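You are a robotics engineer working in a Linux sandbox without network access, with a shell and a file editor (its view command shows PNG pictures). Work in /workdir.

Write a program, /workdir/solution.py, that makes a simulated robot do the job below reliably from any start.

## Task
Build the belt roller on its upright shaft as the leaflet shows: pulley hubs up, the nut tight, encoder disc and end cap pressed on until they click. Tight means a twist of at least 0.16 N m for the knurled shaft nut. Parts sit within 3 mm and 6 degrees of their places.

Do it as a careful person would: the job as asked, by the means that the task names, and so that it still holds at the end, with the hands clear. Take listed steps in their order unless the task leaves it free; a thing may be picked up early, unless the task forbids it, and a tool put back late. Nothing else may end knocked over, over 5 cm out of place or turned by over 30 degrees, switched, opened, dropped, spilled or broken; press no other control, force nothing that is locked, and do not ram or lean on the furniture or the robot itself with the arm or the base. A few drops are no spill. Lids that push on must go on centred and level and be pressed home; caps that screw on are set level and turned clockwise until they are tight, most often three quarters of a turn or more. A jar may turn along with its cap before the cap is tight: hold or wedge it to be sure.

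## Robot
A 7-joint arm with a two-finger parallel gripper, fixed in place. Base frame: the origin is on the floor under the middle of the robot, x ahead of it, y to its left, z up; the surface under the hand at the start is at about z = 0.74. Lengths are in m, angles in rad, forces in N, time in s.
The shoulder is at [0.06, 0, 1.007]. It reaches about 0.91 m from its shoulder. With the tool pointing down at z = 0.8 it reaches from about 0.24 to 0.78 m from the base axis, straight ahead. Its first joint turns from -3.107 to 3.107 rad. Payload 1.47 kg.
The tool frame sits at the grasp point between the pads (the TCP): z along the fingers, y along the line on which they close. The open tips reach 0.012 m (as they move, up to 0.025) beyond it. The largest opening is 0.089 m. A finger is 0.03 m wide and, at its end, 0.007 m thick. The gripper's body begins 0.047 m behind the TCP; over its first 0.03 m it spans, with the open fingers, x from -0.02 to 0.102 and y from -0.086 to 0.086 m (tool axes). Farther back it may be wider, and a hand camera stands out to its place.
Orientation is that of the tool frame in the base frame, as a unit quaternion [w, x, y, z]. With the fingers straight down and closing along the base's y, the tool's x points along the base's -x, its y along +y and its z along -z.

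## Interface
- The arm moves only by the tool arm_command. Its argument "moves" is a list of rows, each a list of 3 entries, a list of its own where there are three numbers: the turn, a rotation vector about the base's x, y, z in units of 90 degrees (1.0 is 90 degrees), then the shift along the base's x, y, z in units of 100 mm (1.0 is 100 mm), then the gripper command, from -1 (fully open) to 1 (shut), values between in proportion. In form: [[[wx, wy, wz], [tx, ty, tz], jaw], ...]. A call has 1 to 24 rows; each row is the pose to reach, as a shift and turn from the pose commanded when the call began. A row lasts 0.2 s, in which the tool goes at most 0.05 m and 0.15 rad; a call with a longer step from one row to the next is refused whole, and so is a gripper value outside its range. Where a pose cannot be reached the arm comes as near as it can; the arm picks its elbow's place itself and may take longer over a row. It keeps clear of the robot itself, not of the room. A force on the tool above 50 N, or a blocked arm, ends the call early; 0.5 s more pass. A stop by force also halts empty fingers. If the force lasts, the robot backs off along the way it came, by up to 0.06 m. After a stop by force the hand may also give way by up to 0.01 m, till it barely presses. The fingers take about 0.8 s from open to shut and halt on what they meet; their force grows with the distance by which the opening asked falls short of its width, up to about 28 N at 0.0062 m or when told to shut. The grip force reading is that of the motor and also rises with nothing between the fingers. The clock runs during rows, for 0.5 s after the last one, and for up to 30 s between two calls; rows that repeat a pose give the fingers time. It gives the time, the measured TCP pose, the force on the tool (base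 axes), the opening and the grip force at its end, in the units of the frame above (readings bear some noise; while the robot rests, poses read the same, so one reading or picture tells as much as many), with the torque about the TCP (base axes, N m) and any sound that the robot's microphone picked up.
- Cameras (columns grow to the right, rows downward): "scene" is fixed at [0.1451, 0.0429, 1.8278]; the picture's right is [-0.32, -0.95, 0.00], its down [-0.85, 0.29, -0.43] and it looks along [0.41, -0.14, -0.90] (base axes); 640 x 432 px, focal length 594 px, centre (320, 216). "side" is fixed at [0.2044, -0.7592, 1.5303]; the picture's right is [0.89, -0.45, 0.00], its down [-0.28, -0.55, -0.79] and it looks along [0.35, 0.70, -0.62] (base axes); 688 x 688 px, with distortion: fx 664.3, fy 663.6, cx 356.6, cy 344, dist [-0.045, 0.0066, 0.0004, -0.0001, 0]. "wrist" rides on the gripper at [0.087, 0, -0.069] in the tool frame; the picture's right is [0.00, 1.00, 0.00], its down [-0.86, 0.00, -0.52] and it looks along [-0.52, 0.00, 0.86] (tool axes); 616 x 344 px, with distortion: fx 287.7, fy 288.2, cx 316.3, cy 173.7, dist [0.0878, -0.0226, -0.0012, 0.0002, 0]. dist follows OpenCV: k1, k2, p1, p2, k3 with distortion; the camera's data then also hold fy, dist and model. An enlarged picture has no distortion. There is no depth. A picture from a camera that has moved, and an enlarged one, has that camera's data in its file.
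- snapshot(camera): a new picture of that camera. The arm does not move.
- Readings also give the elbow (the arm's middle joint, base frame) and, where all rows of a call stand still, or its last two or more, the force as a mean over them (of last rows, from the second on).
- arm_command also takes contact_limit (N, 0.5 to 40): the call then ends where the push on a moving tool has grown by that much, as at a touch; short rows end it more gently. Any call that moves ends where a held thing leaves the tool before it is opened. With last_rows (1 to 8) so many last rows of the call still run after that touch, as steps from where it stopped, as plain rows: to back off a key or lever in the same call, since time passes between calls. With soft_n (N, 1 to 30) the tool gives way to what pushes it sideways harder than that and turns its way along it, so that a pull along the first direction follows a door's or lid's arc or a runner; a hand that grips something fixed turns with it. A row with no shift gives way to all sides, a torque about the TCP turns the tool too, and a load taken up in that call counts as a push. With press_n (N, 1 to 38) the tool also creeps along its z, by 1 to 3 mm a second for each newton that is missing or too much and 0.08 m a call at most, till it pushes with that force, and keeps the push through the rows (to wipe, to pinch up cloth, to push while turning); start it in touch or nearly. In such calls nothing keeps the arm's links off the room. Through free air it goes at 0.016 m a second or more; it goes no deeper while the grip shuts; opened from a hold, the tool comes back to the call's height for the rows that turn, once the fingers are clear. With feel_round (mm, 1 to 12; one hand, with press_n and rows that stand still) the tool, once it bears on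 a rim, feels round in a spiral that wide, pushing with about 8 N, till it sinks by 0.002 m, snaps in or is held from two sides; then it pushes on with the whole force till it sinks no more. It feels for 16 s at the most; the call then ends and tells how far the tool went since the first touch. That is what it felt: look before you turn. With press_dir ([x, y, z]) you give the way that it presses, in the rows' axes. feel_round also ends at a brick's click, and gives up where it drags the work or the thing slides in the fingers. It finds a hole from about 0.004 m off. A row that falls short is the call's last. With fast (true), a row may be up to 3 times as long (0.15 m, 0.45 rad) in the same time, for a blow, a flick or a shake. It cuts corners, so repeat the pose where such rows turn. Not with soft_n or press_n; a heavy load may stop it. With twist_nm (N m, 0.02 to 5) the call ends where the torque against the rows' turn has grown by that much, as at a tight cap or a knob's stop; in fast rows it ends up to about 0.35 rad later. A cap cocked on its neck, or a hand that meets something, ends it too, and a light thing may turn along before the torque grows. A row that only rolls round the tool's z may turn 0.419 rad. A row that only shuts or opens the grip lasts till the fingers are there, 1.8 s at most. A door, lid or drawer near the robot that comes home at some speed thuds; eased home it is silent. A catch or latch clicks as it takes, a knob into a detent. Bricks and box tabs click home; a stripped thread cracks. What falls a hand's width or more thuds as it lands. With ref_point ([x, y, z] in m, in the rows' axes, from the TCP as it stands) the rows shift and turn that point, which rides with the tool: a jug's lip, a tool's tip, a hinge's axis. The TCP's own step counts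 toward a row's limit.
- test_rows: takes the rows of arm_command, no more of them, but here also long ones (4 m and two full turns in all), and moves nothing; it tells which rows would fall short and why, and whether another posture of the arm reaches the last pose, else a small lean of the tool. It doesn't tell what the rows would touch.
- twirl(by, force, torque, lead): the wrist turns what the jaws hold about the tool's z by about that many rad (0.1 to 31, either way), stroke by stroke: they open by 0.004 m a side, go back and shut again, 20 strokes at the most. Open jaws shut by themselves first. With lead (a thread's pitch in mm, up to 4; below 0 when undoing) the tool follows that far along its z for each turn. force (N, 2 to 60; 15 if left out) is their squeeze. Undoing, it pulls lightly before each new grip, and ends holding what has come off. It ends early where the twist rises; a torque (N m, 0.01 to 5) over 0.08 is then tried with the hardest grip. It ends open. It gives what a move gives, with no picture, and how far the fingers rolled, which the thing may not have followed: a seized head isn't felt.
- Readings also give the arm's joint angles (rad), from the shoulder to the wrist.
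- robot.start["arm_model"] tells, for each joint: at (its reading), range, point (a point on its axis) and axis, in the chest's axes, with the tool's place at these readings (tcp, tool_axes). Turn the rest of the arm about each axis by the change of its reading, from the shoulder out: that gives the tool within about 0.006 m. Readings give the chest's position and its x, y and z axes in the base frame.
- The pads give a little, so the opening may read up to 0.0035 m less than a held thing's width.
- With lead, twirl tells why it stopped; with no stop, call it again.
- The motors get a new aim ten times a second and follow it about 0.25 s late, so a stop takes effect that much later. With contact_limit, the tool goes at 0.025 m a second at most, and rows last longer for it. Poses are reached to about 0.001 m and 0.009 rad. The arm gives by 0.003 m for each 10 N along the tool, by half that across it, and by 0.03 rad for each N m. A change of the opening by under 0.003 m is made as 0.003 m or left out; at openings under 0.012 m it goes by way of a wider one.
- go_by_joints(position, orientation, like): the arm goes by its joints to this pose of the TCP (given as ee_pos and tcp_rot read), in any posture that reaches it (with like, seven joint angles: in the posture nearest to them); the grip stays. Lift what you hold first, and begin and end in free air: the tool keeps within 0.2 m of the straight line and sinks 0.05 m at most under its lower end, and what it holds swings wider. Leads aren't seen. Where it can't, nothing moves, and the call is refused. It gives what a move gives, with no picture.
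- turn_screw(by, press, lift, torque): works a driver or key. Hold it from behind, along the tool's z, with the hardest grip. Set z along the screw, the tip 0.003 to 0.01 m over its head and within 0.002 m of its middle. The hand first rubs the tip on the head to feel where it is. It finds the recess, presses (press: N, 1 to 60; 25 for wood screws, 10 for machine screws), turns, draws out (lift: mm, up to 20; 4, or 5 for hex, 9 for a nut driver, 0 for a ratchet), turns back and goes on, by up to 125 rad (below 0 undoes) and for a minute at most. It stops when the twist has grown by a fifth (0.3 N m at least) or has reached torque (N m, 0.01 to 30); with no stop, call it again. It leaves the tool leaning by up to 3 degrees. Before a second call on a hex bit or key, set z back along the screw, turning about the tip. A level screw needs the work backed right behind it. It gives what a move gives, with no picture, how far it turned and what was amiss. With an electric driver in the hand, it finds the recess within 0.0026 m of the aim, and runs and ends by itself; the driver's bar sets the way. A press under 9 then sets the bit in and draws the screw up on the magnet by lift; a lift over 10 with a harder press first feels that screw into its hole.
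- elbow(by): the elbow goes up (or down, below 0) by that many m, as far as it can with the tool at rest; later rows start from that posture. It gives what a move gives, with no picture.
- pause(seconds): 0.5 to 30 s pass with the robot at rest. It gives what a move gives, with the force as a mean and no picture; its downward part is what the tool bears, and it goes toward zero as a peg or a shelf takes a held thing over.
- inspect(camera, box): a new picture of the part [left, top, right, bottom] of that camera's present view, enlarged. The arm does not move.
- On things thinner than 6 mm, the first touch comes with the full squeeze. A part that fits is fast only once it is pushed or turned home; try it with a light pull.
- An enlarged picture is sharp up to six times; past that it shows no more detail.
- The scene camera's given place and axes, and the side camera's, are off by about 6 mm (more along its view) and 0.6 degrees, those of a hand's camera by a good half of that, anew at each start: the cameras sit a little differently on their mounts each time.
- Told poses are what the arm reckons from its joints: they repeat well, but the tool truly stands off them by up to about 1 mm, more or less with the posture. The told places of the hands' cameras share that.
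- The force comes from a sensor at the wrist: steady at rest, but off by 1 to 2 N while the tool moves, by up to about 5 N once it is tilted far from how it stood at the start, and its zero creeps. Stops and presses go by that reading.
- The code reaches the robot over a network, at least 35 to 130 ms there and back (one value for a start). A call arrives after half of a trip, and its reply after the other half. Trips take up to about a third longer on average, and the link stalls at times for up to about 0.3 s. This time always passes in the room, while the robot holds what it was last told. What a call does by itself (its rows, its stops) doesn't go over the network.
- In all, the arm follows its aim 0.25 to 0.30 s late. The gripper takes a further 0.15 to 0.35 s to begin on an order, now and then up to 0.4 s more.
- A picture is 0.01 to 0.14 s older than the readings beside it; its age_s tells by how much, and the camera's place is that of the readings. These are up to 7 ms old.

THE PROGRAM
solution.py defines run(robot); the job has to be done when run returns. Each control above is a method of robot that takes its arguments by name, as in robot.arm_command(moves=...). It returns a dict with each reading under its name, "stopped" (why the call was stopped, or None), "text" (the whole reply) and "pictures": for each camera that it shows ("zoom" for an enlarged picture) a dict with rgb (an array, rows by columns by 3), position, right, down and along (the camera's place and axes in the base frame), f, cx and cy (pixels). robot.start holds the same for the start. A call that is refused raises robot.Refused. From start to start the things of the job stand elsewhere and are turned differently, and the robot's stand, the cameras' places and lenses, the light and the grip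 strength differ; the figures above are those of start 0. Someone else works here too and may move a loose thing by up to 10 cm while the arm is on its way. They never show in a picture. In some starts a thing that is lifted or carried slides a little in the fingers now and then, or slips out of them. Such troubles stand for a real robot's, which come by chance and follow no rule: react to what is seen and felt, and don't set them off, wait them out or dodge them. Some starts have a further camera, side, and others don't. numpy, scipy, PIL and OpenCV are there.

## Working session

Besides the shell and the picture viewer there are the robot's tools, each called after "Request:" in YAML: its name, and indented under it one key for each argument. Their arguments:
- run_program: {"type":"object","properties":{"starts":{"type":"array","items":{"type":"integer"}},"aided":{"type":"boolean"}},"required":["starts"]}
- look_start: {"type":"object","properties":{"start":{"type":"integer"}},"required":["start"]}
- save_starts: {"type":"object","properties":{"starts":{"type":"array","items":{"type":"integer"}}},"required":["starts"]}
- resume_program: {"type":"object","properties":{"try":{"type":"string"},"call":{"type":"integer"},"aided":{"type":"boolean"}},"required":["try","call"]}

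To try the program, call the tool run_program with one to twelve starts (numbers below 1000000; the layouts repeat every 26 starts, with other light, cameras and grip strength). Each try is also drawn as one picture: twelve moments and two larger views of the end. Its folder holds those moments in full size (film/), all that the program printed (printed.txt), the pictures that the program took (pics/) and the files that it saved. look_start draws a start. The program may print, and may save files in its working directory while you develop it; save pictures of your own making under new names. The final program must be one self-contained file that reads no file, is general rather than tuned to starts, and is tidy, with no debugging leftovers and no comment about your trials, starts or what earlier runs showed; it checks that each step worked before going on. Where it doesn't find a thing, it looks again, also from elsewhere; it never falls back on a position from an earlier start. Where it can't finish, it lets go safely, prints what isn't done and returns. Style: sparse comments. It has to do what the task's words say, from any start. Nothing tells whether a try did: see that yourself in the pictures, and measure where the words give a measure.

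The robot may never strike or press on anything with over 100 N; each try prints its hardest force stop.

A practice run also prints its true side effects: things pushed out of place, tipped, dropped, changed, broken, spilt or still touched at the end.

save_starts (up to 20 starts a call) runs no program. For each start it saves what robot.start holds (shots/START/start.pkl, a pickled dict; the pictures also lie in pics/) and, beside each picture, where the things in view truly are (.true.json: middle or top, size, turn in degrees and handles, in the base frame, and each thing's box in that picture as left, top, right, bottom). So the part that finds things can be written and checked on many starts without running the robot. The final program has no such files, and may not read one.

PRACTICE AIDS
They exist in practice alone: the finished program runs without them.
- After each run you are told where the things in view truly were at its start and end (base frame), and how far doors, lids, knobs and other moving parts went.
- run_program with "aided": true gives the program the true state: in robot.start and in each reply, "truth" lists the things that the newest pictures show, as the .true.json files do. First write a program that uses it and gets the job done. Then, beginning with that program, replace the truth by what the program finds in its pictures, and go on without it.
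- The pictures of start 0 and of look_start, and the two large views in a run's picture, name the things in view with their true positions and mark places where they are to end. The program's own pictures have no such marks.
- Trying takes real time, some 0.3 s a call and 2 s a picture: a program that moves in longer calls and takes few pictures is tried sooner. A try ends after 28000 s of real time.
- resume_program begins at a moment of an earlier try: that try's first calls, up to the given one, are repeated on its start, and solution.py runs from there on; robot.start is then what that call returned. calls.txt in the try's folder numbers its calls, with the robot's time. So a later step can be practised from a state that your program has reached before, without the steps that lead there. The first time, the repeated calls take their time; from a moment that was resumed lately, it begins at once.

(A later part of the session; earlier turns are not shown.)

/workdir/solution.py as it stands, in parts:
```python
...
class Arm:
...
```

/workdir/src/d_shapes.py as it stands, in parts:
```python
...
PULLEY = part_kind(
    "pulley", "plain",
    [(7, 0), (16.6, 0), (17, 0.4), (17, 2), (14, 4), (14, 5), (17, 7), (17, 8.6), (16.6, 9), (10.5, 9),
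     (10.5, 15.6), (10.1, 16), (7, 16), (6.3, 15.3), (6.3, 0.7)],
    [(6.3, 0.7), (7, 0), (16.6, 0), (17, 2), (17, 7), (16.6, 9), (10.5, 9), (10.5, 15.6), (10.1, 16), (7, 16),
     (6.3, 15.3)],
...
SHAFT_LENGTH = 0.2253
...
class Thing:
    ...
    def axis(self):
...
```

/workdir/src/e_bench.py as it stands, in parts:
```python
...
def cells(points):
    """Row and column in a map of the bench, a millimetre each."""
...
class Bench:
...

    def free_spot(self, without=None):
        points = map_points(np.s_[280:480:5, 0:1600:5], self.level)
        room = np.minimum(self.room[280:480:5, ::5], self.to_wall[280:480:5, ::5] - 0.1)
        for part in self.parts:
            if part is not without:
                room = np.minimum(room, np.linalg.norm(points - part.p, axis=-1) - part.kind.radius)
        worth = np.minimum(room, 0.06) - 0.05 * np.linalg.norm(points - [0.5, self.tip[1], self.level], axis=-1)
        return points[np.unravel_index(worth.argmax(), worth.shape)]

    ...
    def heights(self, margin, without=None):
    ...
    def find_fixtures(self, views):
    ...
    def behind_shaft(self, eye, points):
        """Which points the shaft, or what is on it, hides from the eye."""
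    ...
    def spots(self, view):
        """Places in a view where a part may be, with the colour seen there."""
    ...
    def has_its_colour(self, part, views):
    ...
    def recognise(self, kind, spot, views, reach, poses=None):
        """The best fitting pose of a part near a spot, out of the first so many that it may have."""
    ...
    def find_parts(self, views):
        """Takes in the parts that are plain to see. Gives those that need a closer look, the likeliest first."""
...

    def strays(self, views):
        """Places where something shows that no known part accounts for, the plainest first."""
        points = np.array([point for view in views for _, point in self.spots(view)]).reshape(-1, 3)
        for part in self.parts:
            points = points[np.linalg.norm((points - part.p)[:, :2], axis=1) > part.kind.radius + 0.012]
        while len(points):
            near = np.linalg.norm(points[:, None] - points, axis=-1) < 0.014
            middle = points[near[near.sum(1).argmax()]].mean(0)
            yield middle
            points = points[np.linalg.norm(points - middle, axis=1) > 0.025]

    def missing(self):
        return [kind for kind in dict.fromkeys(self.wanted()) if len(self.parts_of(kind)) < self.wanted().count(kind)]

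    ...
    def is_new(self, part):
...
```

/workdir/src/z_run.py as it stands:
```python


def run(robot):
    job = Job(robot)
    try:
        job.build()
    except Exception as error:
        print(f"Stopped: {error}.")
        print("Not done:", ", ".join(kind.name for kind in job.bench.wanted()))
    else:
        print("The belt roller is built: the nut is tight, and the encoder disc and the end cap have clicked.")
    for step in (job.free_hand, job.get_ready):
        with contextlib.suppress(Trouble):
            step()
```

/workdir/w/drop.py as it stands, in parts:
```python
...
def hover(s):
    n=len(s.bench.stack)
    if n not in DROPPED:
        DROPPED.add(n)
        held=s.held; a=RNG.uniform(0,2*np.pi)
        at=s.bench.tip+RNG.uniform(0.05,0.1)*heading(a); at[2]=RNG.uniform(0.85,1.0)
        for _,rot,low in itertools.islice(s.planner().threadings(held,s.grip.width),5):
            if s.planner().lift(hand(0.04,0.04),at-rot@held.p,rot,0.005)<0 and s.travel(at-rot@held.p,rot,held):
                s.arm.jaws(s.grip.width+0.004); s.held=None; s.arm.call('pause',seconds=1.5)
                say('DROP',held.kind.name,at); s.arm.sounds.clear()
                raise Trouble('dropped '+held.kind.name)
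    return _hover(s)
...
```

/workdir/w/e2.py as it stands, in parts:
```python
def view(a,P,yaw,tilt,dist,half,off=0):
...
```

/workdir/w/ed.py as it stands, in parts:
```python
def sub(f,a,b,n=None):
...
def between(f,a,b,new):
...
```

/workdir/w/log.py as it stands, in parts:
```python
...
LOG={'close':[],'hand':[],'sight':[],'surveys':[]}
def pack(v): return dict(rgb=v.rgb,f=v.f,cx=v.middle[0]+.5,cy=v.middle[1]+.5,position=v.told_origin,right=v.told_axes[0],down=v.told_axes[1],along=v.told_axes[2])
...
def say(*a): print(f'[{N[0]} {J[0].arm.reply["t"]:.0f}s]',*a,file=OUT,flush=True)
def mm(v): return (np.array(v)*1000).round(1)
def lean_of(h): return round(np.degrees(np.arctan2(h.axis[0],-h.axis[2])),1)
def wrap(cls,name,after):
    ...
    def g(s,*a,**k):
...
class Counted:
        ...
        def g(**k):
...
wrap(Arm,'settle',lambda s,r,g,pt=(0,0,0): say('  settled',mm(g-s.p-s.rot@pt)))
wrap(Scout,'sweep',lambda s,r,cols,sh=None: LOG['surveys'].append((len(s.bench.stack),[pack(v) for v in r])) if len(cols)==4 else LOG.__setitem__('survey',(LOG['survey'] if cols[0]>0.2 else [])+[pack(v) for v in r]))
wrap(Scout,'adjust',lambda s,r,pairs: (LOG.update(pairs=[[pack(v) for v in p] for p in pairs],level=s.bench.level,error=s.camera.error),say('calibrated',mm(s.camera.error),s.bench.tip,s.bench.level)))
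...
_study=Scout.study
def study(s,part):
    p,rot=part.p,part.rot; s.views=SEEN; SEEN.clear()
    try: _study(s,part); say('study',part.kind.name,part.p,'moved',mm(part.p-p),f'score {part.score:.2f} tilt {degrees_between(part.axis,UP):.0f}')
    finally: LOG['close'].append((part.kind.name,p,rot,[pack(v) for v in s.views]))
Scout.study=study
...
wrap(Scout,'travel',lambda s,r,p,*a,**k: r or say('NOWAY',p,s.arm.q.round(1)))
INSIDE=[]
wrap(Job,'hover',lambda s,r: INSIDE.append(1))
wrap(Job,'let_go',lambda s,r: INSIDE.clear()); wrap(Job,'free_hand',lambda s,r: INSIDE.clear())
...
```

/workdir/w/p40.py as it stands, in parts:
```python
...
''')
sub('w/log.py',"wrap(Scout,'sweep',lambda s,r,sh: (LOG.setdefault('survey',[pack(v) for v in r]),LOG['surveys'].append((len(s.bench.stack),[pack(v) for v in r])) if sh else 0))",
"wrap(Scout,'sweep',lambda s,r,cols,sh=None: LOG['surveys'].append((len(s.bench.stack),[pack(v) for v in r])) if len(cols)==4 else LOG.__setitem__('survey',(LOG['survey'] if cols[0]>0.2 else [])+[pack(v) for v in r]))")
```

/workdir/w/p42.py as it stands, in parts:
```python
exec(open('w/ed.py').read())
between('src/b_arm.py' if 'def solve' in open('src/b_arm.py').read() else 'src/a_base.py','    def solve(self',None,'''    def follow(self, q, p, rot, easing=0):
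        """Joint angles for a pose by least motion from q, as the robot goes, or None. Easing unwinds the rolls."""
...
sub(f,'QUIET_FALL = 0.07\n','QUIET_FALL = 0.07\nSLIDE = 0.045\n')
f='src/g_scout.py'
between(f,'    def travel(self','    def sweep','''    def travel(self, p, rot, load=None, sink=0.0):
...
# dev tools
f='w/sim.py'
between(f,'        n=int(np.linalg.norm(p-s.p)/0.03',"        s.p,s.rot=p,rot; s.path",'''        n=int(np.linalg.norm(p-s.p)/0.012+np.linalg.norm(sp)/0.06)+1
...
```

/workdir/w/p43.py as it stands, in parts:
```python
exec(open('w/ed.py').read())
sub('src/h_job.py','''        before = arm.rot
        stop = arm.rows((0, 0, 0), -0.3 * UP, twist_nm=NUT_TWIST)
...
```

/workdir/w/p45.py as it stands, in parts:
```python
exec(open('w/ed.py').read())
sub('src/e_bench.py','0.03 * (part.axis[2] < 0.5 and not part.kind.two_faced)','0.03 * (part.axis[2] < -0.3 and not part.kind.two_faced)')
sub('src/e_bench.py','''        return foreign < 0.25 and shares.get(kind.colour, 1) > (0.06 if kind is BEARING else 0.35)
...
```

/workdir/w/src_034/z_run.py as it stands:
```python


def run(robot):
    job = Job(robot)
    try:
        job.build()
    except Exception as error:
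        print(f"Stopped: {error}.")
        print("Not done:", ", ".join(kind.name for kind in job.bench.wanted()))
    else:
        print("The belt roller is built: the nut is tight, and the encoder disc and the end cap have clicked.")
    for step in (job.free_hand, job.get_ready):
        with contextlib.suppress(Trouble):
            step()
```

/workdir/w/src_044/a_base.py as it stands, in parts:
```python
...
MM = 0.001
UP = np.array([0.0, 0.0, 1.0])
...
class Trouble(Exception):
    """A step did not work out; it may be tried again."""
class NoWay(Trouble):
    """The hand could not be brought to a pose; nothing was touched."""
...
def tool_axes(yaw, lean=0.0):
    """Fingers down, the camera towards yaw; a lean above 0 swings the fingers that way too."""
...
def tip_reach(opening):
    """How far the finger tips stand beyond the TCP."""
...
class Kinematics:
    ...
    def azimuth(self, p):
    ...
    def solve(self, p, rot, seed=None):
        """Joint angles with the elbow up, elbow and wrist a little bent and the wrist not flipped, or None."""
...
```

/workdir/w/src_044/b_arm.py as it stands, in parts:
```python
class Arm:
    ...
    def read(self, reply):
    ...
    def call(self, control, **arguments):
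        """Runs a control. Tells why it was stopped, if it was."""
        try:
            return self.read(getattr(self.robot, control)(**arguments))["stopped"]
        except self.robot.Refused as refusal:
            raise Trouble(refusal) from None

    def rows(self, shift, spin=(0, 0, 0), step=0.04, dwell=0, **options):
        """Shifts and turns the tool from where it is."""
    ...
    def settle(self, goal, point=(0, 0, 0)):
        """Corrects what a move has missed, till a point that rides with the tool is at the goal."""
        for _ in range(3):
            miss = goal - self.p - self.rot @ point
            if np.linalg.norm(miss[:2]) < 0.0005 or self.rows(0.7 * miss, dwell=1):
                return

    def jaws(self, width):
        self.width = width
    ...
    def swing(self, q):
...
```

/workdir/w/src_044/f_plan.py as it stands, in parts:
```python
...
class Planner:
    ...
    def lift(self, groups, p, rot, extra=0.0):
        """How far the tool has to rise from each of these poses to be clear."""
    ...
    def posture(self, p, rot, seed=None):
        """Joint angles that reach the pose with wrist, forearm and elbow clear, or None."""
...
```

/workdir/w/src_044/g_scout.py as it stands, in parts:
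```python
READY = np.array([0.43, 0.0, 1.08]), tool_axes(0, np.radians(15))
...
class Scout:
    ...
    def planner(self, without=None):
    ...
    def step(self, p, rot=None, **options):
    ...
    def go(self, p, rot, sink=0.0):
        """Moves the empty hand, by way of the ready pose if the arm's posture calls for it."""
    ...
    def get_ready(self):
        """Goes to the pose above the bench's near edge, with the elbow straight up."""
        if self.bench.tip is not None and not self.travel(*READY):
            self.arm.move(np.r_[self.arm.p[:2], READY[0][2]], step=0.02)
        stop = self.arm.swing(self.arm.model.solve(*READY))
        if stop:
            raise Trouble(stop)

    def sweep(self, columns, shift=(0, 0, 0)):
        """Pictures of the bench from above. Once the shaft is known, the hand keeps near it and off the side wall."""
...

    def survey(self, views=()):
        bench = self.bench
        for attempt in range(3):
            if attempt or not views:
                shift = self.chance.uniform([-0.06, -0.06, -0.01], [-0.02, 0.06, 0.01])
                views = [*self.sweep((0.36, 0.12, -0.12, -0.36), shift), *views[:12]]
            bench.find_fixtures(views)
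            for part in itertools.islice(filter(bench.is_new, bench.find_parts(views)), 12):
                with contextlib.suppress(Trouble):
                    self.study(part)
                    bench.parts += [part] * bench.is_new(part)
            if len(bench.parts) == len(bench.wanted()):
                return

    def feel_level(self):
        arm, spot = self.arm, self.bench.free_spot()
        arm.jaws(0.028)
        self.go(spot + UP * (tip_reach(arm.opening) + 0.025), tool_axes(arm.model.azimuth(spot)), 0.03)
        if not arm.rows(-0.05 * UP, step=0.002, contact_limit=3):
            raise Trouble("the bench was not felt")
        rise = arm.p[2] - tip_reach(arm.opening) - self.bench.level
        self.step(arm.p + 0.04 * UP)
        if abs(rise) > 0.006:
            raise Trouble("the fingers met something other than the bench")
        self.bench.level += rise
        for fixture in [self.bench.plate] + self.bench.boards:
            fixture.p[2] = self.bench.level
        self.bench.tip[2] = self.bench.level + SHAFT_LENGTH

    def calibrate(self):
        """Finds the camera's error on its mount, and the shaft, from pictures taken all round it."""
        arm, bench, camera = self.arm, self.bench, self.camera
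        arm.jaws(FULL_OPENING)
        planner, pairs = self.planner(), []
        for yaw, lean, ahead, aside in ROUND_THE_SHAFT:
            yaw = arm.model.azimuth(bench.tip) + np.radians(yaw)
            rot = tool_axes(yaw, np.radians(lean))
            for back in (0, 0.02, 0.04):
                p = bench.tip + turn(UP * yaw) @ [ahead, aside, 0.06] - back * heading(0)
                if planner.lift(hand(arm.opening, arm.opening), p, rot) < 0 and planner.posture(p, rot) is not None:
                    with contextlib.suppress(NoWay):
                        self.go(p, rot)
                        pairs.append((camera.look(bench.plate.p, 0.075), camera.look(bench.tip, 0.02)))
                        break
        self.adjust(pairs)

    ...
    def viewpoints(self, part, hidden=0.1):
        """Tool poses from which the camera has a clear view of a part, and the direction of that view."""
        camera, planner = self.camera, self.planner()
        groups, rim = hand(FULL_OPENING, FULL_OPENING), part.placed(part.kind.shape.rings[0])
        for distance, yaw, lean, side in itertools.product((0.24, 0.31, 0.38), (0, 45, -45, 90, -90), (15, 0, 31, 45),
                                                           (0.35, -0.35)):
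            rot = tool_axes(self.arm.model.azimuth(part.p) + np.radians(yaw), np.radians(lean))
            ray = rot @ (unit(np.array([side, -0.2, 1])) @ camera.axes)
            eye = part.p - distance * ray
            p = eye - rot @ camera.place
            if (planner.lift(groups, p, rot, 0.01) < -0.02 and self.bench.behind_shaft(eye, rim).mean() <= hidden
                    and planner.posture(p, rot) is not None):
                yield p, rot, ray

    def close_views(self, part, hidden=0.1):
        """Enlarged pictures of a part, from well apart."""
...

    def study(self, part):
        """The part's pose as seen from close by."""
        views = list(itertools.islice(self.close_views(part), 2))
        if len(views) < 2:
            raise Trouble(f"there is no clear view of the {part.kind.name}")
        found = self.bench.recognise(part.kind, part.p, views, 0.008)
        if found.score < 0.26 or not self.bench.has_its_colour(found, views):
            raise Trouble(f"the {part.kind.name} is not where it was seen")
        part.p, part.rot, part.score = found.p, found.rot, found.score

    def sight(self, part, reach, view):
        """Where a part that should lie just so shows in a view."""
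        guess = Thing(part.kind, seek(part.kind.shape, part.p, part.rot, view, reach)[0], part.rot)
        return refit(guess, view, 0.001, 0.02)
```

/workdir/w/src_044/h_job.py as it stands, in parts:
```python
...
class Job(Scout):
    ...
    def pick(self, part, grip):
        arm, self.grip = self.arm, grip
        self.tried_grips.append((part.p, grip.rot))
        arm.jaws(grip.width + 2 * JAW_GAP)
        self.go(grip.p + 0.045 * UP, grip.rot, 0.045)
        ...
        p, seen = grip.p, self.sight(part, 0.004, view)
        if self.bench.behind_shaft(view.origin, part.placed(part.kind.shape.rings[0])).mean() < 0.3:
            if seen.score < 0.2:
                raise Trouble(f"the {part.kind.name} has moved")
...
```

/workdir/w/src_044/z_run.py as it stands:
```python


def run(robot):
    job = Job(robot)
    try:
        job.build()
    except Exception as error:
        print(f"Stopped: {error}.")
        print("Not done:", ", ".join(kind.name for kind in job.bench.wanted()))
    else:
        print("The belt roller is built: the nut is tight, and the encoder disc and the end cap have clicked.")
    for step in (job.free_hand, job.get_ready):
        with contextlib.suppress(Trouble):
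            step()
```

View /workdir/w/a.png

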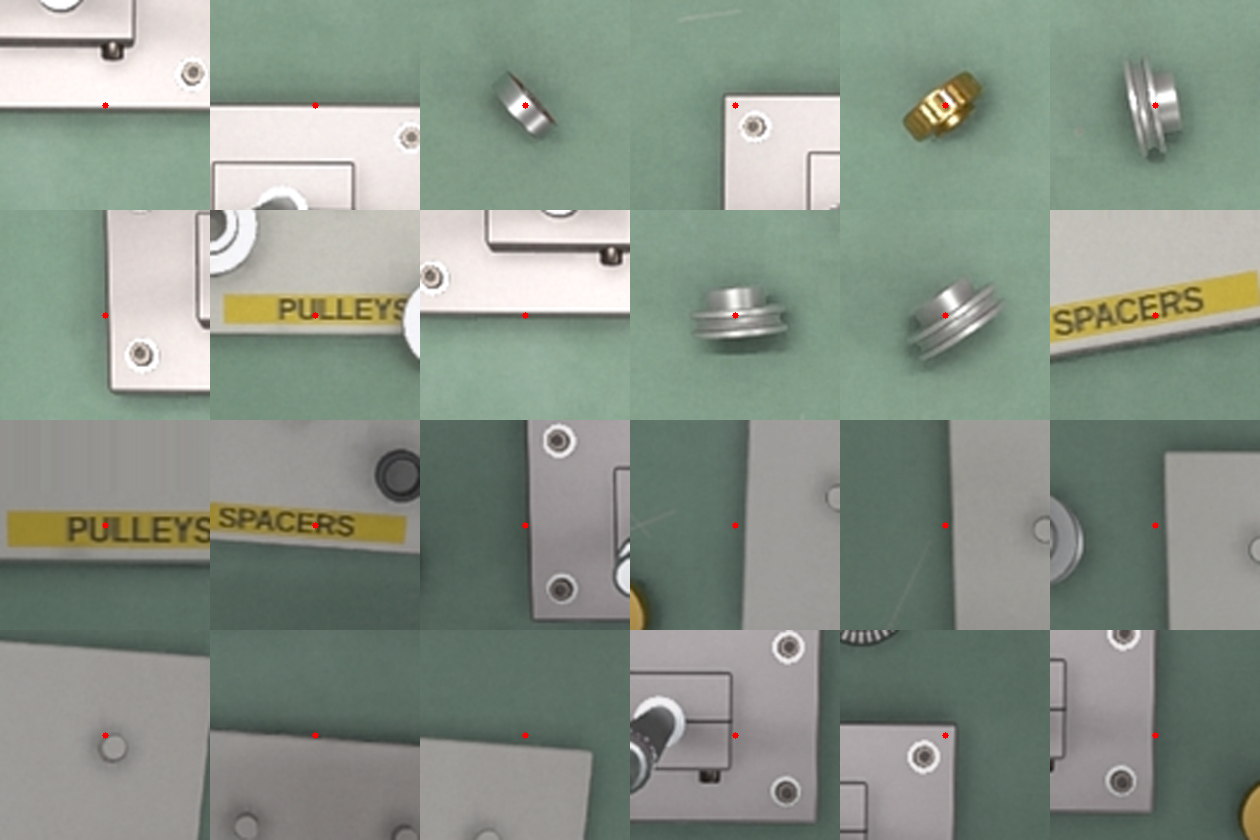

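```bash
cd /workdir; cat > w/p46.py <<'E'
exec(open('w/ed.py').read())
between('src/e_bench.py','    def strays(self','    def missing','''    def strays(self, views):
        """Places where something shows that no known part accounts for. Those clear of the fixtures come first."""
        points = np.array([point for view in views for _, point in self.spots(view)]).reshape(-1, 3)
        for part in self.parts:
            points = points[np.linalg.norm((points - part.p)[:, :2], axis=1) > part.kind.radius + 0.012]
        worth = np.where(self.heights(0.012) > self.level + MM, 0.3, 1)
        while len(points):
            near = np.linalg.norm(points[:, None] - points, axis=-1) < 0.014
            middle = points[near[np.argmax(near @ worth[tuple(cells(points).T)])]].mean(0)
            yield middle
            points = points[np.linalg.norm(points - middle, axis=1) > 0.025]

''')
sub('src/e_bench.py','def free_spot(self, without=None):','def free_spot(self, without=None, aside=0.0):')
sub('src/e_bench.py','''        worth = np.minimum(room, 0.06) - 0.05 * np.linalg.norm(points - [0.5, self.tip[1], self.level], axis=-1)
''','''        wish = [0.5, self.tip[1] + aside, self.level]
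        worth = np.minimum(room, 0.06) - 0.05 * np.linalg.norm(points - wish, axis=-1)
''')
between('src/g_scout.py','    def survey(self','    def calibrate','''    def survey(self, views=()):
        """Finds the loose parts, looking again from elsewhere while some are missing."""
        bench, visited = self.bench, []
        for attempt in range(3):
            if attempt or not views:
                shift = self.chance.uniform([-0.06, -0.06, -0.01], [-0.02, 0.06, 0.01])
                views = [*self.sweep((0.36, 0.12, -0.12, -0.36), shift), *views[:12]]
            bench.find_fixtures(views)
            for part in itertools.islice(filter(bench.is_new, bench.find_parts(views)), 12):
                self.take_in(part, [part.kind])
            strays = (p for p in bench.strays(views) if all(np.linalg.norm(p - other) > 0.015 for other in visited))
            for _ in range(6):
                if bench.missing() and (spot := next(strays, None)) is not None:
                    visited.append(spot)
                    self.take_in(Thing(PULLEY, spot, np.eye(3)), bench.missing())
            if not bench.missing():
                return

    def take_in(self, part, kinds):
        with contextlib.suppress(Trouble):
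            self.study(part, kinds)
            self.bench.parts += [part] * self.bench.is_new(part)

    def touch(self, spot):
        """The height at which the finger tips meet something."""
        arm = self.arm
        self.go(spot + UP * (tip_reach(arm.opening) + 0.025), tool_axes(arm.model.azimuth(spot)), 0.03)
        if not arm.rows(-0.05 * UP, step=0.002, contact_limit=3):
            raise Trouble("the bench was not felt")
        height = arm.p[2] - tip_reach(arm.opening)
        self.step(arm.p + 0.04 * UP)
        return height

    def feel_level(self):
        """Feels the bench at two places, as something may have been put on one of them."""
        bench = self.bench
        self.arm.jaws(0.028)
        low, high = sorted(self.touch(bench.free_spot(aside=aside)) for aside in (-0.2, 0.2))
        if abs(low - bench.level) > 0.006:
            raise Trouble("the fingers met something other than the bench")
        bench.level = (low + high) / 2 if high - low < 0.0015 else low
        for fixture in [bench.plate] + bench.boards:
            fixture.p[2] = bench.level
        bench.tip[2] = bench.level + SHAFT_LENGTH

''')
sub('src/g_scout.py','''            if (planner.lift(groups, p, rot, 0.01) < -0.02 and self.bench.behind_shaft(eye, rim).mean() <= hidden
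                    and planner.posture(p, rot) is not None):''','''            if (abs(ray @ part.axis) > 0.28 and planner.lift(groups, p, rot, 0.01) < -0.02
                    and self.bench.behind_shaft(eye, rim).mean() <= hidden and planner.posture(p, rot) is not None):''')
sub('src/g_scout.py','"""Tool poses from which the camera has a clear view of a part, and the direction of that view."""','"""Tool poses from which the camera sees a part clearly and not edge on, and the direction of that view."""')
between('src/g_scout.py','    def study(self','    def sight','''    def study(self, part, kinds=None):
        """Finds a part's pose, and which of the kinds it is, from two close views, or four if these leave doubt."""
        bench, shots, views = self.bench, self.close_views(part), []
        for enough in (0.33, 0.26):
            views += itertools.islice(shots, 2)
            if len(views) < 2:
                raise Trouble(f"there is no clear view of the {part.kind.name}")
            guesses = [bench.recognise(kind, part.p, views, 0.008) for kind in kinds or [part.kind]]
            for found in sorted(guesses, key=lambda guess: -guess.score):
                if found.score > enough and bench.has_its_colour(found, views):
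                    part.kind, part.p, part.rot, part.score = found.kind, found.p, found.rot, found.score
                    return
        raise Trouble(f"the {part.kind.name} is not where it was seen")

''')
sub('src/g_scout.py','''        stop = self.arm.swing(self.arm.model.solve(*READY))
        if stop:
            raise Trouble(stop)
''','''        for _ in range(3):
            with contextlib.suppress(NoWay):
                if stop := self.arm.swing(self.arm.model.solve(*READY)):
                    raise Trouble(stop)
                return
''')
sub('src/b_arm.py','raise Trouble(refusal) from None','raise NoWay(refusal) from None')
sub('src/h_job.py','if seen.score < 0.2:','if seen.score < (0.2 if abs(part.axis[2]) > 0.5 else 0.13):')
s=open('w/log.py').read()
s=s.replace("def study(s,part):","def study(s,part,kinds=None):").replace("_study(s,part); say('study',part.kind.name","_study(s,part,kinds); say('study' if not kinds or len(kinds)==1 else 'study STRAY',part.kind.name")
s=s.replace("    finally: LOG['close']","    except Trouble: say('nothing at',p,part.kind.name); raise\n    finally: LOG['close']")
s=s.replace("INSIDE=[]\n","wrap(Scout,'touch',lambda s,r,spot: say('calibrated touch',spot,round(r,4)))\nINSIDE=[]\n")
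open('w/log.py','w').write(s)
s=open('w/sim.py').read(); s=s.replace("def study(s,part):","def study(s,part,kinds=None):"); open('w/sim.py','w').write(s)
E
python w/p46.py; grep -B7 -A1 "did not shut" runs/045_start157/trace.txt | cut -c1-200; sed -i 's/DROPPED.add(n)$/DROPPED.add(n)\n        if RNG.random()<0.35: return _hover(s)/' w/drop.py; P=044_,035_ OMP_NUM_THREADS=1 python w/bench.py c; P=044_,035_ OMP_NUM_THREADS=1 python w/bench.py o
```

```text
[889 1503s]     arm_command {'contact_limit': 5} [ 0.6878 -0.0553  0.9248] [-0.2  0.1] F [ 0.8 -0.4 -0.1] open 0.0208 
[890 1505s]     arm_command {} [ 0.6878 -0.0553  0.9248] [-0.2  0.1] F [ 0.4 -0.4  0. ] open 0.0296 
[895 1513s]   sight 0.38 [-0.6 -0.   0. ]
[895 1513s]   on shaft long spacer 0.7
[901 1521s] study pulley [ 0.6139 -0.0515  0.7477] moved [-0.   0.2  0. ] score 0.60 tilt 0
[905 1527s]   sight 0.37 [-0.  -0.4  0. ]
[909 1532s]   settled [0.5 0.1 0.2]
[912 1537s] TROUBLE in pick the fingers did not shut on the pulley as planned
[916 1543s] ready [ 0.  -0.6 -0.   2.3 -0.   1.1  0. ]
149 pulley [0.646 0.36  0.756] 0.55 tilt 0 colour True true None
149 pulley [0.646 0.36  0.756] 0.56 tilt 0 colour True true None
151 long spacer [ 0.505 -0.05   0.751] 0.65 tilt 0 colour True true None
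152 pulley [0.833 0.447 0.748] 0.59 tilt 0 colour True true None
152 long spacer [ 0.54  -0.023  0.751] 0.63 tilt 0 colour True true None
152 long spacer [ 0.541 -0.022  0.751] 0.62 tilt 0 colour True true None
153 long spacer [0.497 0.044 0.751] 0.64 tilt 0 colour True true None
153 long spacer [0.497 0.044 0.751] 0.65 tilt 0 colour True true None
153 nut [ 0.604 -0.127  0.749] 0.51 tilt 26 colour True true None
174 bearing [ 0.579 -0.197  0.744] 0.58 tilt 0 colour True true None
174 bearing [ 0.578 -0.198  0.744] 0.58 tilt 0 colour True true None
150 pulley [0.883 0.307 0.748] 0.61 tilt 0 colour True true None
150 pulley [0.882 0.307 0.748] 0.61 tilt 0 colour True true None
152 pulley [0.779 0.284 0.748] 0.60 tilt 0 colour True true None
152 pulley [0.779 0.284 0.748] 0.60 tilt 0 colour True true None
155 pulley [ 0.581 -0.117  0.749] 0.63 tilt 172 colour True true None
155 pulley [ 0.581 -0.117  0.748] 0.63 tilt 172 colour True true None
155 pulley [ 0.52  -0.111  0.747] 0.67 tilt 180 colour True true None
155 pulley [ 0.52  -0.111  0.747] 0.68 tilt 180 colour True true None
155 pulley [ 0.561 -0.089  0.747] 0.65 tilt 0 colour True true None
155 pulley [ 0.561 -0.089  0.747] 0.63 tilt 0 colour True true None
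21 lines
bearing n44 0.54/0.55/0.57/0.60; cpu n207 0.19/0.21/0.40/0.53; encoder disc n5 0.44/0.44/0.49/0.52; end cap n4 0.78/0.79/0.80/0.82; err n12 0.00/0.00/0.01/0.02; long spacer n12 0.42/0.46/0.63/0.66; nut n7 0.46/0.46/0.48/0.51; pulley n93 0.43/0.54/0.61/0.66; short spacer n21 0.40/0.48/0.56/0.59
149 pre pulley [0.681 0.311 0.756] 0.02 True
1 lines
err n12 0.00/0.00/0.01/0.02; on bearing n22 0.42/0.42/0.43/0.47; on encoder disc n10 0.43/0.44/0.45/0.48; on end cap n10 0.71/0.71/0.73/0.74; on long spacer n12 0.36/0.38/0.41/0.43; on nut n20 0.36/0.37/0.39/0.43; on pulley n70 0.45/0.46/0.48/0.50; on short spacer n22 0.34/0.34/0.36/0.38; pre bearing n23 0.52/0.54/0.60/0.65; pre encoder disc n10 0.31/0.32/0.35/0.39; pre end cap n10 0.52/0.54/0.59/0.68; pre long spacer n15 0.39/0.40/0.49/0.62; pre nut n11 0.44/0.46/0.49/0.52; pre pulley n78 0.02/0.39/0.47/0.76; pre short spacer n22 0.36/0.40/0.48/0.68
```

```bash
cd /workdir; python - <<'E'
s=open('w/log.py').read()
s=s.replace("INSIDE=[]\n","""_jaws=Arm.jaws
def jaws(s,w):
    r=_jaws(s,w); g=J[0].grip
    if w==0 and g and J[0].held is None and not -0.004<s.opening-g.width<0.002 and s.p[2]<0.85: say('SHUT on',s.opening,'want',g.width,s.p,'lean',lean_of(g.held),mm(g.held.p))
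    return r
Arm.jaws=jaws
INSIDE=[]
""")
s=s.replace("LOG['surveys'].append((len(s.bench.stack),[pack(v) for v in r])) if len(cols)==4","(len(LOG['surveys'])<14 and LOG['surveys'].append((len(s.bench.stack),[pack(v) for v in r]))) if len(cols)==4")
open('w/log.py','w').write(s)
E
w/mk.sh src/z_run.py w/log.py w/drop.py; python -c "import ast;ast.parse(open('solution.py').read())"; OMP_NUM_THREADS=1 python w/sim.py runs/044_start155 | cut -c1-250
```

```text
runs/044_start155 14 [('short spacer', 39)]
   bea:45/59 sho:38/50 pul:38/63 pul:38/47 pul:0/65 lon:0/45 pul:0/27 pul:0/11 pul:0/0 sho:38/0 bea:0/0 nut:0/0 enc:-10/0 end:0/0 | moves 258 bad 0 near 0.078 q2 2.2 swings 1 t 47
```

Request:
run_program:
  starts: [156,157,158,164]

```text
start 156: the program ran to its end; ended at 3076 s after 1938 calls; force stops 0; side effects: none; picture: runs/047_start156/film.png
truly, at the start (base frame, m): ball bearing middle [0.472, -0.226, 0.744], turned -63.0 degrees; short spacer middle [0.518, 0.016, 0.745], turned 128.0 degrees; belt pulley middle [0.59, 0.228, 0.748], turned 149.0 degrees; belt pulley middle [0.446, -0.007, 0.748], turned -28.0 degrees; belt pulley middle [0.714, 0.053, 0.756], turned 46.0 degrees; long spacer middle [0.628, -0.422, 0.751], turned 159.0 degrees; belt pulley middle [0.564, 0.159, 0.748], turned -158.0 degrees; belt pulley middle [0.534, -0.124, 0.748], turned 177.0 degrees; belt pulley middle [0.397, 0.097, 0.748], turned -39.0 degrees; short spacer middle [0.733, -0.019, 0.745], turned 19.0 degrees; ball bearing middle [0.426, -0.104, 0.744], turned -44.0 degrees; knurled shaft nut middle [0.723, -0.129, 0.746], turned 4.0 degrees; encoder disc middle [0.515, 0.075, 0.746], turned -103.0 degrees; shaft end cap middle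 [0.571, 0.051, 0.747], turned -111.0 degrees
truly, at the end (base frame, m): ball bearing middle [0.635, -0.055, 0.778], turned -45.0 degrees; short spacer middle [0.635, -0.055, 0.914], turned -154.0 degrees; belt pulley middle [0.635, -0.055, 0.885], turned 125.0 degrees; belt pulley middle [0.635, -0.055, 0.8], turned -57.0 degrees; belt pulley middle [0.635, -0.055, 0.831], turned 42.0 degrees; long spacer middle [0.635, -0.055, 0.85], turned 172.0 degrees; belt pulley middle [0.635, -0.055, 0.901], turned -81.0 degrees; belt pulley middle [0.635, -0.055, 0.869], turned -140.0 degrees; belt pulley middle [0.635, -0.056, 0.816], turned -51.0 degrees; short spacer middle [0.635, -0.056, 0.787], turned -2.0 degrees; ball bearing middle [0.635, -0.055, 0.923], turned -153.0 degrees; knurled shaft nut middle [0.635, -0.055, 0.935], turned -168.0 degrees; encoder disc middle [0.693, -0.1, 0.751], turned -121.0 degrees; shaft end cap middle [0.571, 0.051, 0.747], turned -111.0 degrees
Trying again: dropped short spacer
Trying again: dropped pulley
Trying again: dropped pulley
Trying again: dropped long spacer
Trying again: dropped pulley
Trying again: dropped pulley
Trying again: dropped pulley
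Trying again: dropped short spacer
Trying again: dropped bearing
Trying again: dropped nut
Trying again: dropped encoder disc
Trying again: no encoder disc is in sight that the fingers can get at
Trying again: no encoder disc is in sight that the fingers can get at
Trying again: no encoder disc is in sight that the fingers can get at
Trying again: no encoder disc is in sight that the fingers can get at
Trying again: no encoder disc is in sight that the fingers can get at
Trying again: no encoder disc is in sight that the fingers can get at
Trying again: no encoder disc is in sight that the fingers can get at
Trying again: no encoder disc is in sight that the fingers can get at
Trying again: no encoder disc is in sight that the fingers can get at
Traceback (most recent call last):
  File "solution.py", line 1714, in build
    try: _build(s)
         ~~~~~~^^^
  File "solution.py", line 1624, in build
    self.add(kind)
    ~~~~~~~~^^^^^^
  File "solution.py", line 1617, in add
    raise Trouble(f"the {kind.name} is not on the shaft")
<run_path>.Trouble: the encoder disc is not on the shaft

Stopped: the encoder disc is not on the shaft.
Not done: encoder disc, end cap

start 157: the program ran to its end; ended at 2671 s after 1614 calls; force stops 0; side effects: none; picture: runs/047_start157/film.png
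truly, at the start (base frame, m): ball bearing middle [0.621, -0.017, 0.744], turned 19.0 degrees; short spacer middle [0.764, -0.089, 0.745], turned 128.0 degrees; belt pulley middle [0.6, -0.123, 0.748], turned -14.0 degrees; belt pulley middle [0.564, -0.038, 0.748], turned 113.0 degrees; belt pulley middle [0.532, -0.1, 0.748], turned -86.0 degrees; long spacer middle [0.662, -0.396, 0.751], turned -91.0 degrees; belt pulley middle [0.571, 0.25, 0.748], turned 145.0 degrees; belt pulley middle [0.802, 0.135, 0.748], turned -21.0 degrees; belt pulley middle [0.709, 0.064, 0.756], turned 78.0 degrees; short spacer middle [0.573, -0.196, 0.745], turned -60.0 degrees; ball bearing middle [0.729, -0.455, 0.744], turned -135.0 degrees; knurled shaft nut middle [0.679, -0.146, 0.746], turned -177.0 degrees; encoder disc middle [0.747, -0.017, 0.746], turned -137.0 degrees; shaft end cap middle [0.544, -0.269, 0.747], turned -16.0 degrees
truly, at the end (base frame, m): ball bearing middle [0.685, -0.055, 0.923], turned 13.0 degrees; short spacer middle [0.685, -0.056, 0.787], turned 6.0 degrees; belt pulley middle [0.685, -0.055, 0.831], turned -8.0 degrees; belt pulley middle [0.685, -0.055, 0.8], turned 105.0 degrees; belt pulley middle [0.685, -0.055, 0.816], turned -171.0 degrees; long spacer middle [0.685, -0.055, 0.85], turned -153.0 degrees; belt pulley middle [0.685, -0.055, 0.885], turned 29.0 degrees; belt pulley middle [0.685, -0.055, 0.901], turned -170.0 degrees; belt pulley middle [0.685, -0.055, 0.869], turned 67.0 degrees; short spacer middle [0.685, -0.055, 0.914], turned -19.0 degrees; ball bearing middle [0.685, -0.055, 0.778], turned 160.0 degrees; knurled shaft nut middle [0.685, -0.055, 0.935], turned -104.0 degrees; encoder disc middle [0.685, -0.055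, 0.949], turned -92.0 degrees; shaft end cap middle [0.685, -0.055, 0.963], turned 37.0 degrees
Trying again: the short spacer has moved
Trying again: dropped short spacer
Trying again: dropped pulley
Trying again: dropped long spacer
Trying again: stopped in row 4: the held thing left the tool; the commanded pose is now the measured one
Trying again: dropped pulley
Trying again: dropped pulley
Trying again: dropped short spacer
Trying again: dropped nut
Trying again: dropped end cap
The belt roller is built: the nut is tight, and the encoder disc and the end cap have clicked.

start 158: the program ran to its end; ended at 1915 s after 1220 calls; force stops 0; side effects: none; picture: runs/047_start158/film.png
truly, at the start (base frame, m): ball bearing middle [0.728, 0.065, 0.744], turned 12.0 degrees; short spacer middle [0.606, 0.021, 0.749], turned 178.0 degrees; belt pulley middle [0.406, 0.263, 0.748], turned -48.0 degrees; belt pulley middle [0.648, 0.162, 0.755], turned 37.0 degrees; belt pulley middle [0.508, 0.171, 0.748], turned 120.0 degrees; long spacer middle [0.453, 0.027, 0.751], turned 160.0 degrees; belt pulley middle [0.68, 0.218, 0.756], turned -98.0 degrees; belt pulley middle [0.533, 0.488, 0.748], turned 77.0 degrees; belt pulley middle [0.575, 0.218, 0.756], turned 98.0 degrees; short spacer middle [0.656, -0.184, 0.753], turned -16.0 degrees; ball bearing middle [0.61, -0.132, 0.752], turned 131.0 degrees; knurled shaft nut middle [0.457, -0.037, 0.746], turned 20.0 degrees; encoder disc middle [0.525, 0.016, 0.746], turned 58.0 degrees; shaft end cap middle [0.517, 0.228, 0.747], turned -126.0 degrees
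truly, at the end (base frame, m): ball bearing middle [0.635, 0.095, 0.778], turned -94.0 degrees; short spacer middle [0.635, 0.095, 0.914], turned 98.0 degrees; belt pulley middle [0.635, 0.095, 0.869], turned -62.0 degrees; belt pulley middle [0.635, 0.094, 0.885], turned -34.0 degrees; belt pulley middle [0.635, 0.095, 0.8], turned 1.0 degrees; long spacer middle [0.635, 0.095, 0.85], turned 175.0 degrees; belt pulley middle [0.635, 0.095, 0.831], turned -94.0 degrees; belt pulley middle [0.635, 0.095, 0.816], turned 50.0 degrees; belt pulley middle [0.635, 0.095, 0.901], turned -131.0 degrees; short spacer middle [0.635, 0.095, 0.787], turned -97.0 degrees; ball bearing middle [0.883, 0.35, 0.754], turned -134.0 degrees; knurled shaft nut middle [0.457, -0.037, 0.746], turned 20.0 degrees; encoder disc middle [0.525, 0.015, 0.746], turned 59.0 degrees; shaft end cap middle [0.517, 0.228, 0.747], turned -126.0 degrees; spacer board middle [0.656, -0.109, 0.747], turned -93.0 degrees
Trying again: dropped bearing
Trying again: dropped pulley
Trying again: dropped pulley
Trying again: dropped pulley
Trying again: there is no clear view of the bearing
Trying again: there is no clear view of the bearing
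Trying again: there is no clear view of the bearing
Trying again: there is no clear view of the bearing
Trying again: there is no clear view of the bearing
Trying again: there is no clear view of the bearing
Trying again: there is no clear view of the bearing
Trying again: there is no clear view of the bearing
Trying again: there is no clear view of the bearing
Trying again: there is no clear view of the bearing
Traceback (most recent call last):
  File "solution.py", line 1714, in build
    try: _build(s)
         ~~~~~~^^^
  File "solution.py", line 1624, in build
    self.add(kind)
    ~~~~~~~~^^^^^^
  File "solution.py", line 1617, in add
    raise Trouble(f"the {kind.name} is not on the shaft")
<run_path>.Trouble: the bearing is not on the shaft

Stopped: the bearing is not on the shaft.
Not done: bearing, nut, encoder disc, end cap

start 164: the program ran to its end; ended at 2026 s after 1289 calls; force stops 0; side effects: none; picture: runs/047_start164/film.png
truly, at the start (base frame, m): ball bearing middle [0.476, 0.006, 0.744], turned -13.0 degrees; short spacer middle [0.523, -0.139, 0.745], turned -134.0 degrees; belt pulley middle [0.434, 0.061, 0.748], turned 27.0 degrees; belt pulley middle [0.464, 0.153, 0.748], turned -67.0 degrees; belt pulley middle [0.49, 0.213, 0.748], turned 18.0 degrees; long spacer middle [0.711, -0.089, 0.751], turned 54.0 degrees; belt pulley middle [0.604, 0.109, 0.756], turned 156.0 degrees; belt pulley middle [0.504, -0.061, 0.748], turned -146.0 degrees; belt pulley middle [0.753, 0.067, 0.748], turned 114.0 degrees; short spacer middle [0.534, -0.259, 0.745], turned -63.0 degrees; ball bearing middle [0.727, -0.29, 0.752], turned -25.0 degrees; knurled shaft nut middle [0.589, -0.056, 0.753], turned -19.0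 degrees; encoder disc middle [0.499, -0.197, 0.746], turned -76.0 degrees; shaft end cap middle [0.469, -0.117, 0.747], turned -2.0 degrees
truly, at the end (base frame, m): ball bearing middle [0.635, -0.055, 0.923], turned -19.0 degrees; short spacer middle [0.635, -0.055, 0.914], turned 98.0 degrees; belt pulley middle [0.635, -0.055, 0.816], turned -100.0 degrees; belt pulley middle [0.635, -0.055, 0.831], turned -72.0 degrees; belt pulley middle [0.635, -0.055, 0.8], turned -19.0 degrees; long spacer middle [0.635, -0.055, 0.85], turned 118.0 degrees; belt pulley middle [0.635, -0.055, 0.885], turned 12.0 degrees; belt pulley middle [0.635, -0.055, 0.869], turned -143.0 degrees; belt pulley middle [0.635, -0.055, 0.901], turned -68.0 degrees; short spacer middle [0.635, -0.055, 0.787], turned -160.0 degrees; ball bearing middle [0.635, -0.055, 0.778], turned -121.0 degrees; knurled shaft nut middle [0.635, -0.055, 0.935], turned 55.0 degrees; encoder disc middle [0.635, -0.055, 0.949], turned -53.0 degrees; shaft end cap middle [0.635, -0.055, 0.963], turned -13.0 degrees; pulley board middle [0.645, 0.16, 0.747], turned -90.0 degrees
Trying again: dropped short spacer
Trying again: dropped pulley
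Trying again: dropped pulley
Trying again: dropped pulley
Trying again: dropped pulley
Trying again: dropped short spacer
Trying again: stopped in row 4: the held thing left the tool; the commanded pose is now the measured one
Trying again: dropped end cap
The belt roller is built: the nut is tight, and the encoder disc and the end cap have clicked.
```

```bash
cd /workdir; for s in 156 157 158 164; do N=400 python w/tr.py $s | grep -v "heard: thud\|TROUBLE in thread dropped\|on shaft\|^ *[0-9]* study" | sed -E 's/\[\(.*//' | cut -c1-130 | awk '!s[substr($0,9)]++' | head -48; done
```

```text
== 047_start156 layout 0
   97 parts 14 of 14 
   159 short spacer DROP short spacer [ 0.7305 -0.0698 0.982 ]
   204 parts 13 of 13 
   272 pulley DROP pulley [ 0.6481 -0.1407 0.8742]
   339 parts 12 of 12 []
   444 pulley DROP pulley [ 0.5772 -0.0596 0.8544]
   500 parts 10 of 10 []
   557 long spacer DROP long spacer [ 0.5858 -0.0182 0.9715]
   591 parts 9 of 9 
   646 pulley DROP pulley [0.6739 0.0353 0.8646]
   695 parts 8 of 8 
   755 pulley DROP pulley [ 0.6952 -0.0563 0.926 ]
   805 parts 7 of 7 
   881 pulley {'contact_limit': 3} [ 0.5209 -0.0384 0.7688] [135.4 -0.5] F [-1.3 -0.3 1.2] open 0.0328 row 11: TOUCH
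   883 pulley set down pulley [ 0.4997 -0.0549 0.7567]
   913 pulley DROP pulley [ 0.7005 -0.009 0.9861]
   948 parts 6 of 6 
   971 pulley {'contact_limit': 3} [ 0.5171 -0.0417 0.7692] [135.4 -0.4] F [-1.4 -0.5 0.4] open 0.0331 row 10: TOUCH
   973 pulley set down pulley [ 0.4998 -0.0549 0.7565]
   1036 short spacer DROP short spacer [0.6229 0.023 0.9975]
   1070 parts 5 of 5 []
   1131 bearing DROP bearing [ 0.5818 -0.0719 0.9062]
   1166 parts 4 of 4 []
   1221 nut DROP nut [ 0.6815 -0.0807 0.993 ]
   1225 nut sight 0.11 [2.6 2. 0. ]
   1228 nut sight 0.08 [-0.6 -1.9 0. ]
   1263 parts 3 of 3 
   1286 nut {'contact_limit': 3} [ 0.5171 -0.0412 0.7691] [135.3 -0.8] F [-1.2 -0.6 1.1] open 0.0296 row 11: TOUCH
   1288 nut set down nut [ 0.4999 -0.0546 0.7569]
   1364 encoder disc DROP encoder disc [ 0.6886 -0.0996 0.985 ]
   1411 parts 2 of 2 
   1424 TROUBLE in choose no encoder disc is in sight that the fingers can get at
   {'ready': 33, 'touch': 8, 'study': 0.32, 'sight': 0.08, 'hand': 0.27, 'plain': 18, 'twirls': 3, 'nutz': 0.9574, 'tight': 1, 'en
== 047_start157 layout 1
   106 parts 14 of 14 []
   151 short spacer sight 0.01 [0.3 2.6 0. ]
   151 TROUBLE in pick the short spacer has moved
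   197 parts 13 of 13 []
   220 short spacer DROP short spacer [ 0.6372 -0.088 0.9119]
   331 pulley DROP pulley [ 0.7044 -0.0035 0.8786]
   398 parts 12 of 12 
   536 long spacer DROP long spacer [ 0.7463 -0.0678 0.9885]
   584 parts 9 of 9 
   636 pulley NOWAY [ 0.7777 -0.0909 0.8895] [-0.1 0.6 0.6 1.8 -0.5 0.9 0.2]
   636 pulley NOWAY [ 0.7778 -0.091 0.8895] [-0.1 0.6 0.6 1.8 -0.5 0.9 0.2]
   637 pulley {} [0.5965 0.1195 0.8072] [ 88.4 -173.7] F [ 0.1 -0.1 0.1] open 0.0 row 4: the held thing left the tool; the command
   637 TROUBLE in travel row 4: the held thing left the tool; the commanded pose is now the measured one
   683 parts 8 of 8 
   741 pulley DROP pulley [ 0.6236 -0.006 0.8828]
   790 pulley nothing at [ 0.7446 -0.0153 0.7475] pulley
   817 pulley nothing at [ 0.6723 -0.083 0.7505] pulley
   829 pulley nothing at [0.676 0.0583 0.7505] pulley
   844 pulley nothing at [ 0.7157 -0.1113 0.7505] pulley
   857 pulley nothing at [0.646 0.262 0.7505] pulley
   857 pulley nothing at [ 0.68 -0.026 0.7505] pulley
   870 pulley nothing at [ 0.723 -0.069 0.7505] pulley
   927 pulley nothing at [0.7335 0.058 0.7505] pulley
   940 pulley nothing at [0.708 0.057 0.7505] pulley
   954 pulley nothing at [ 0.652 -0.111 0.7505] pulley
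   964 pulley nothing at [0.912 0.0275 0.7505] pulley
   976 pulley nothing at [0.628 0.171 0.7505] pulley
   976 pulley nothing at [ 0.662 -0.059 0.7505] pulley
   1033 pulley nothing at [ 0.673 -0.1175 0.7505] pulley
   1033 parts 6 of 7 
   1104 pulley DROP pulley [ 0.6186 -0.0191 0.9152]
   1144 parts 6 of 6 
   1163 pulley {'contact_limit': 3} [ 0.4868 -0.078 0.7694] [194.9 1.2] F [ 0. -0.4 0.2] open 0.0328 row 10: TOUCH
   1165 pulley set down pulley [ 0.4899 -0.0555 0.7584]
   1235 short spacer DROP short spacer [0.6465 0.0192 0.9383]
   1270 parts 5 of 5 
   1327 bearing NOWAY [ 0.7487 -0.1299 0.953 ] [-0.1 0.5 0. 1.9 -0. 0.8 -0. ]
   1327 bearing NOWAY [ 0.7488 -0.1297 0.953 ] [-0.1 0.5 0. 1.9 -0. 0.8 -0. ]
   1327 bearing NOWAY [ 0.7487 -0.13 0.953 ] [-0.1 0.5 0. 1.9 -0. 0.8 -0. ]
   1327 bearing NOWAY [ 0.7489 -0.1296 0.953 ] [-0.1 0.5 0. 1.9 -0. 0.8 -0. ]
   1327 bearing NOWAY [ 0.7488 -0.1302 0.953 ] [-0.1 0.5 0. 1.9 -0. 0.8 -0. ]
   1370 nut DROP nut [ 0.6524 -0.0048 0.8932]
   1405 parts 3 of 3 []
   1473 encoder disc sight 0.25 [-0.2 0. 0. ]
   1478 encoder disc in hand 0.19 [-13.8 -0.1 24.7] 20.2 planned [-13.9 0. 23.8] 20.0 w 0.016 open 0.0156 direct True cost 2.6
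   1530 end cap DROP end cap [0.6656 0.0152 0.9137]
   1565 parts 1 of 1 []
== 047_start158 layout 2
   98 parts 14 of 14 
   119 bearing DROP bearing [0.6612 0.1618 0.8782]
   162 parts 14 of 14 
   410 pulley DROP pulley [0.5839 0.0691 0.9964]
   457 pulley nothing at [0.8829 0.3503 0.7535] bearing
   460 pulley nothing at [0.8825 0.3501 0.7536] bearing
   478 parts 8 of 8 
   537 pulley DROP pulley [0.6152 0.158 0.9346]
   575 pulley nothing at [0.8827 0.3502 0.7536] bearing
   588 parts 7 of 7 
   645 pulley DROP pulley [0.6304 0.0086 0.9931]
   684 pulley nothing at [0.8826 0.3504 0.7536] bearing
   698 parts 6 of 6 
   783 short spacer nothing at [0.8824 0.3505 0.7536] bearing
   783 TROUBLE in choose there is no clear view of the bearing
   832 short spacer nothing at [0.6696 0.0468 0.7505] pulley
   839 parts 4 of 4 
   842 bearing nothing at [0.8827 0.3506 0.7536] bearing
   875 bearing nothing at [0.8825 0.3504 0.7536] bearing
   887 bearing nothing at [0.8824 0.3506 0.7536] bearing
   929 bearing nothing at [0.8825 0.3503 0.7536] bearing
   971 bearing nothing at [0.8826 0.3504 0.7535] bearing
   1004 bearing nothing at [0.8826 0.3504 0.7535] bearing
   1010 parts 4 of 4 
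   1012 bearing nothing at [0.8823 0.3506 0.7535] bearing
   1012 TROUBLE in choose there is no clear view of the bearing
   1054 bearing nothing at [0.8826 0.3504 0.7536] bearing
   1096 bearing nothing at [0.8824 0.3507 0.7535] bearing
   1138 bearing nothing at [0.8824 0.3504 0.7536] bearing
   1178 bearing nothing at [0.8822 0.3506 0.7536] bearing
   {'ready': 24, 'touch': 2, 'study': 0.32, 'sight': 0.35, 'hand': 0.24, 'plain': 18, 'end': '1220 1914s cpu 331'}
== 047_start164 layout 8
   95 parts 14 of 14 
   160 short spacer DROP short spacer [ 0.6283 -0.1533 0.9576]
   200 parts 13 of 13 
   260 pulley DROP pulley [ 0.6727 -0.0111 0.9406]
   333 parts 12 of 12 
   395 pulley DROP pulley [ 0.6853 -0.095 0.9567]
   458 parts 11 of 11 
   597 pulley DROP pulley [0.6039 0.0095 0.8598]
   646 parts 8 of 8 
   742 pulley {'contact_limit': 3} [ 0.4421 -0.0421 0.7705] [210.4 -0.1] F [-0.9 -0.9 0.2] open 0.0339 row 10: TOUCH
   744 pulley set down pulley [ 0.4248 -0.0546 0.7572]
   774 pulley DROP pulley [ 0.6065 -0.1399 0.9248]
   815 parts 6 of 6 
   837 pulley {'contact_limit': 3} [ 0.5074 -0.0815 0.7729] [125. 5.3] F [ 0.2 -1.7 0.8] open 0.0339 row 10: TOUCH
   839 pulley set down pulley [ 0.5102 -0.06 0.7574]
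   901 short spacer DROP short spacer [ 0.5735 -0.031 0.9917]
   936 parts 5 of 5 
   958 nut {'contact_limit': 3} [ 0.4362 -0.0504 0.7753] [205.3 0.1] F [ 0. -0.8 0. ] open 0.0291 row 11: TOUCH
   960 nut set down nut [ 0.4299 -0.0548 0.7465]
   1048 TROUBLE in travel row 4: the held thing left the tool; the commanded pose is now the measured one
   1082 parts 3 of 3 []
   1144 encoder disc sight 0.29 [-0.4 -0.1 0. ]
   1203 end cap DROP end cap [ 0.7147 -0.0347 0.964 ]
   1240 parts 1 of 1 []
   {'ready': 15, 'touch': 12, 'study': 0.35, 'sight': 0.29, 'hand': 0.22, 'plain': 32, 'twirls': 3, 'nutz': 0.9592, 'tight': 1, 'e
```

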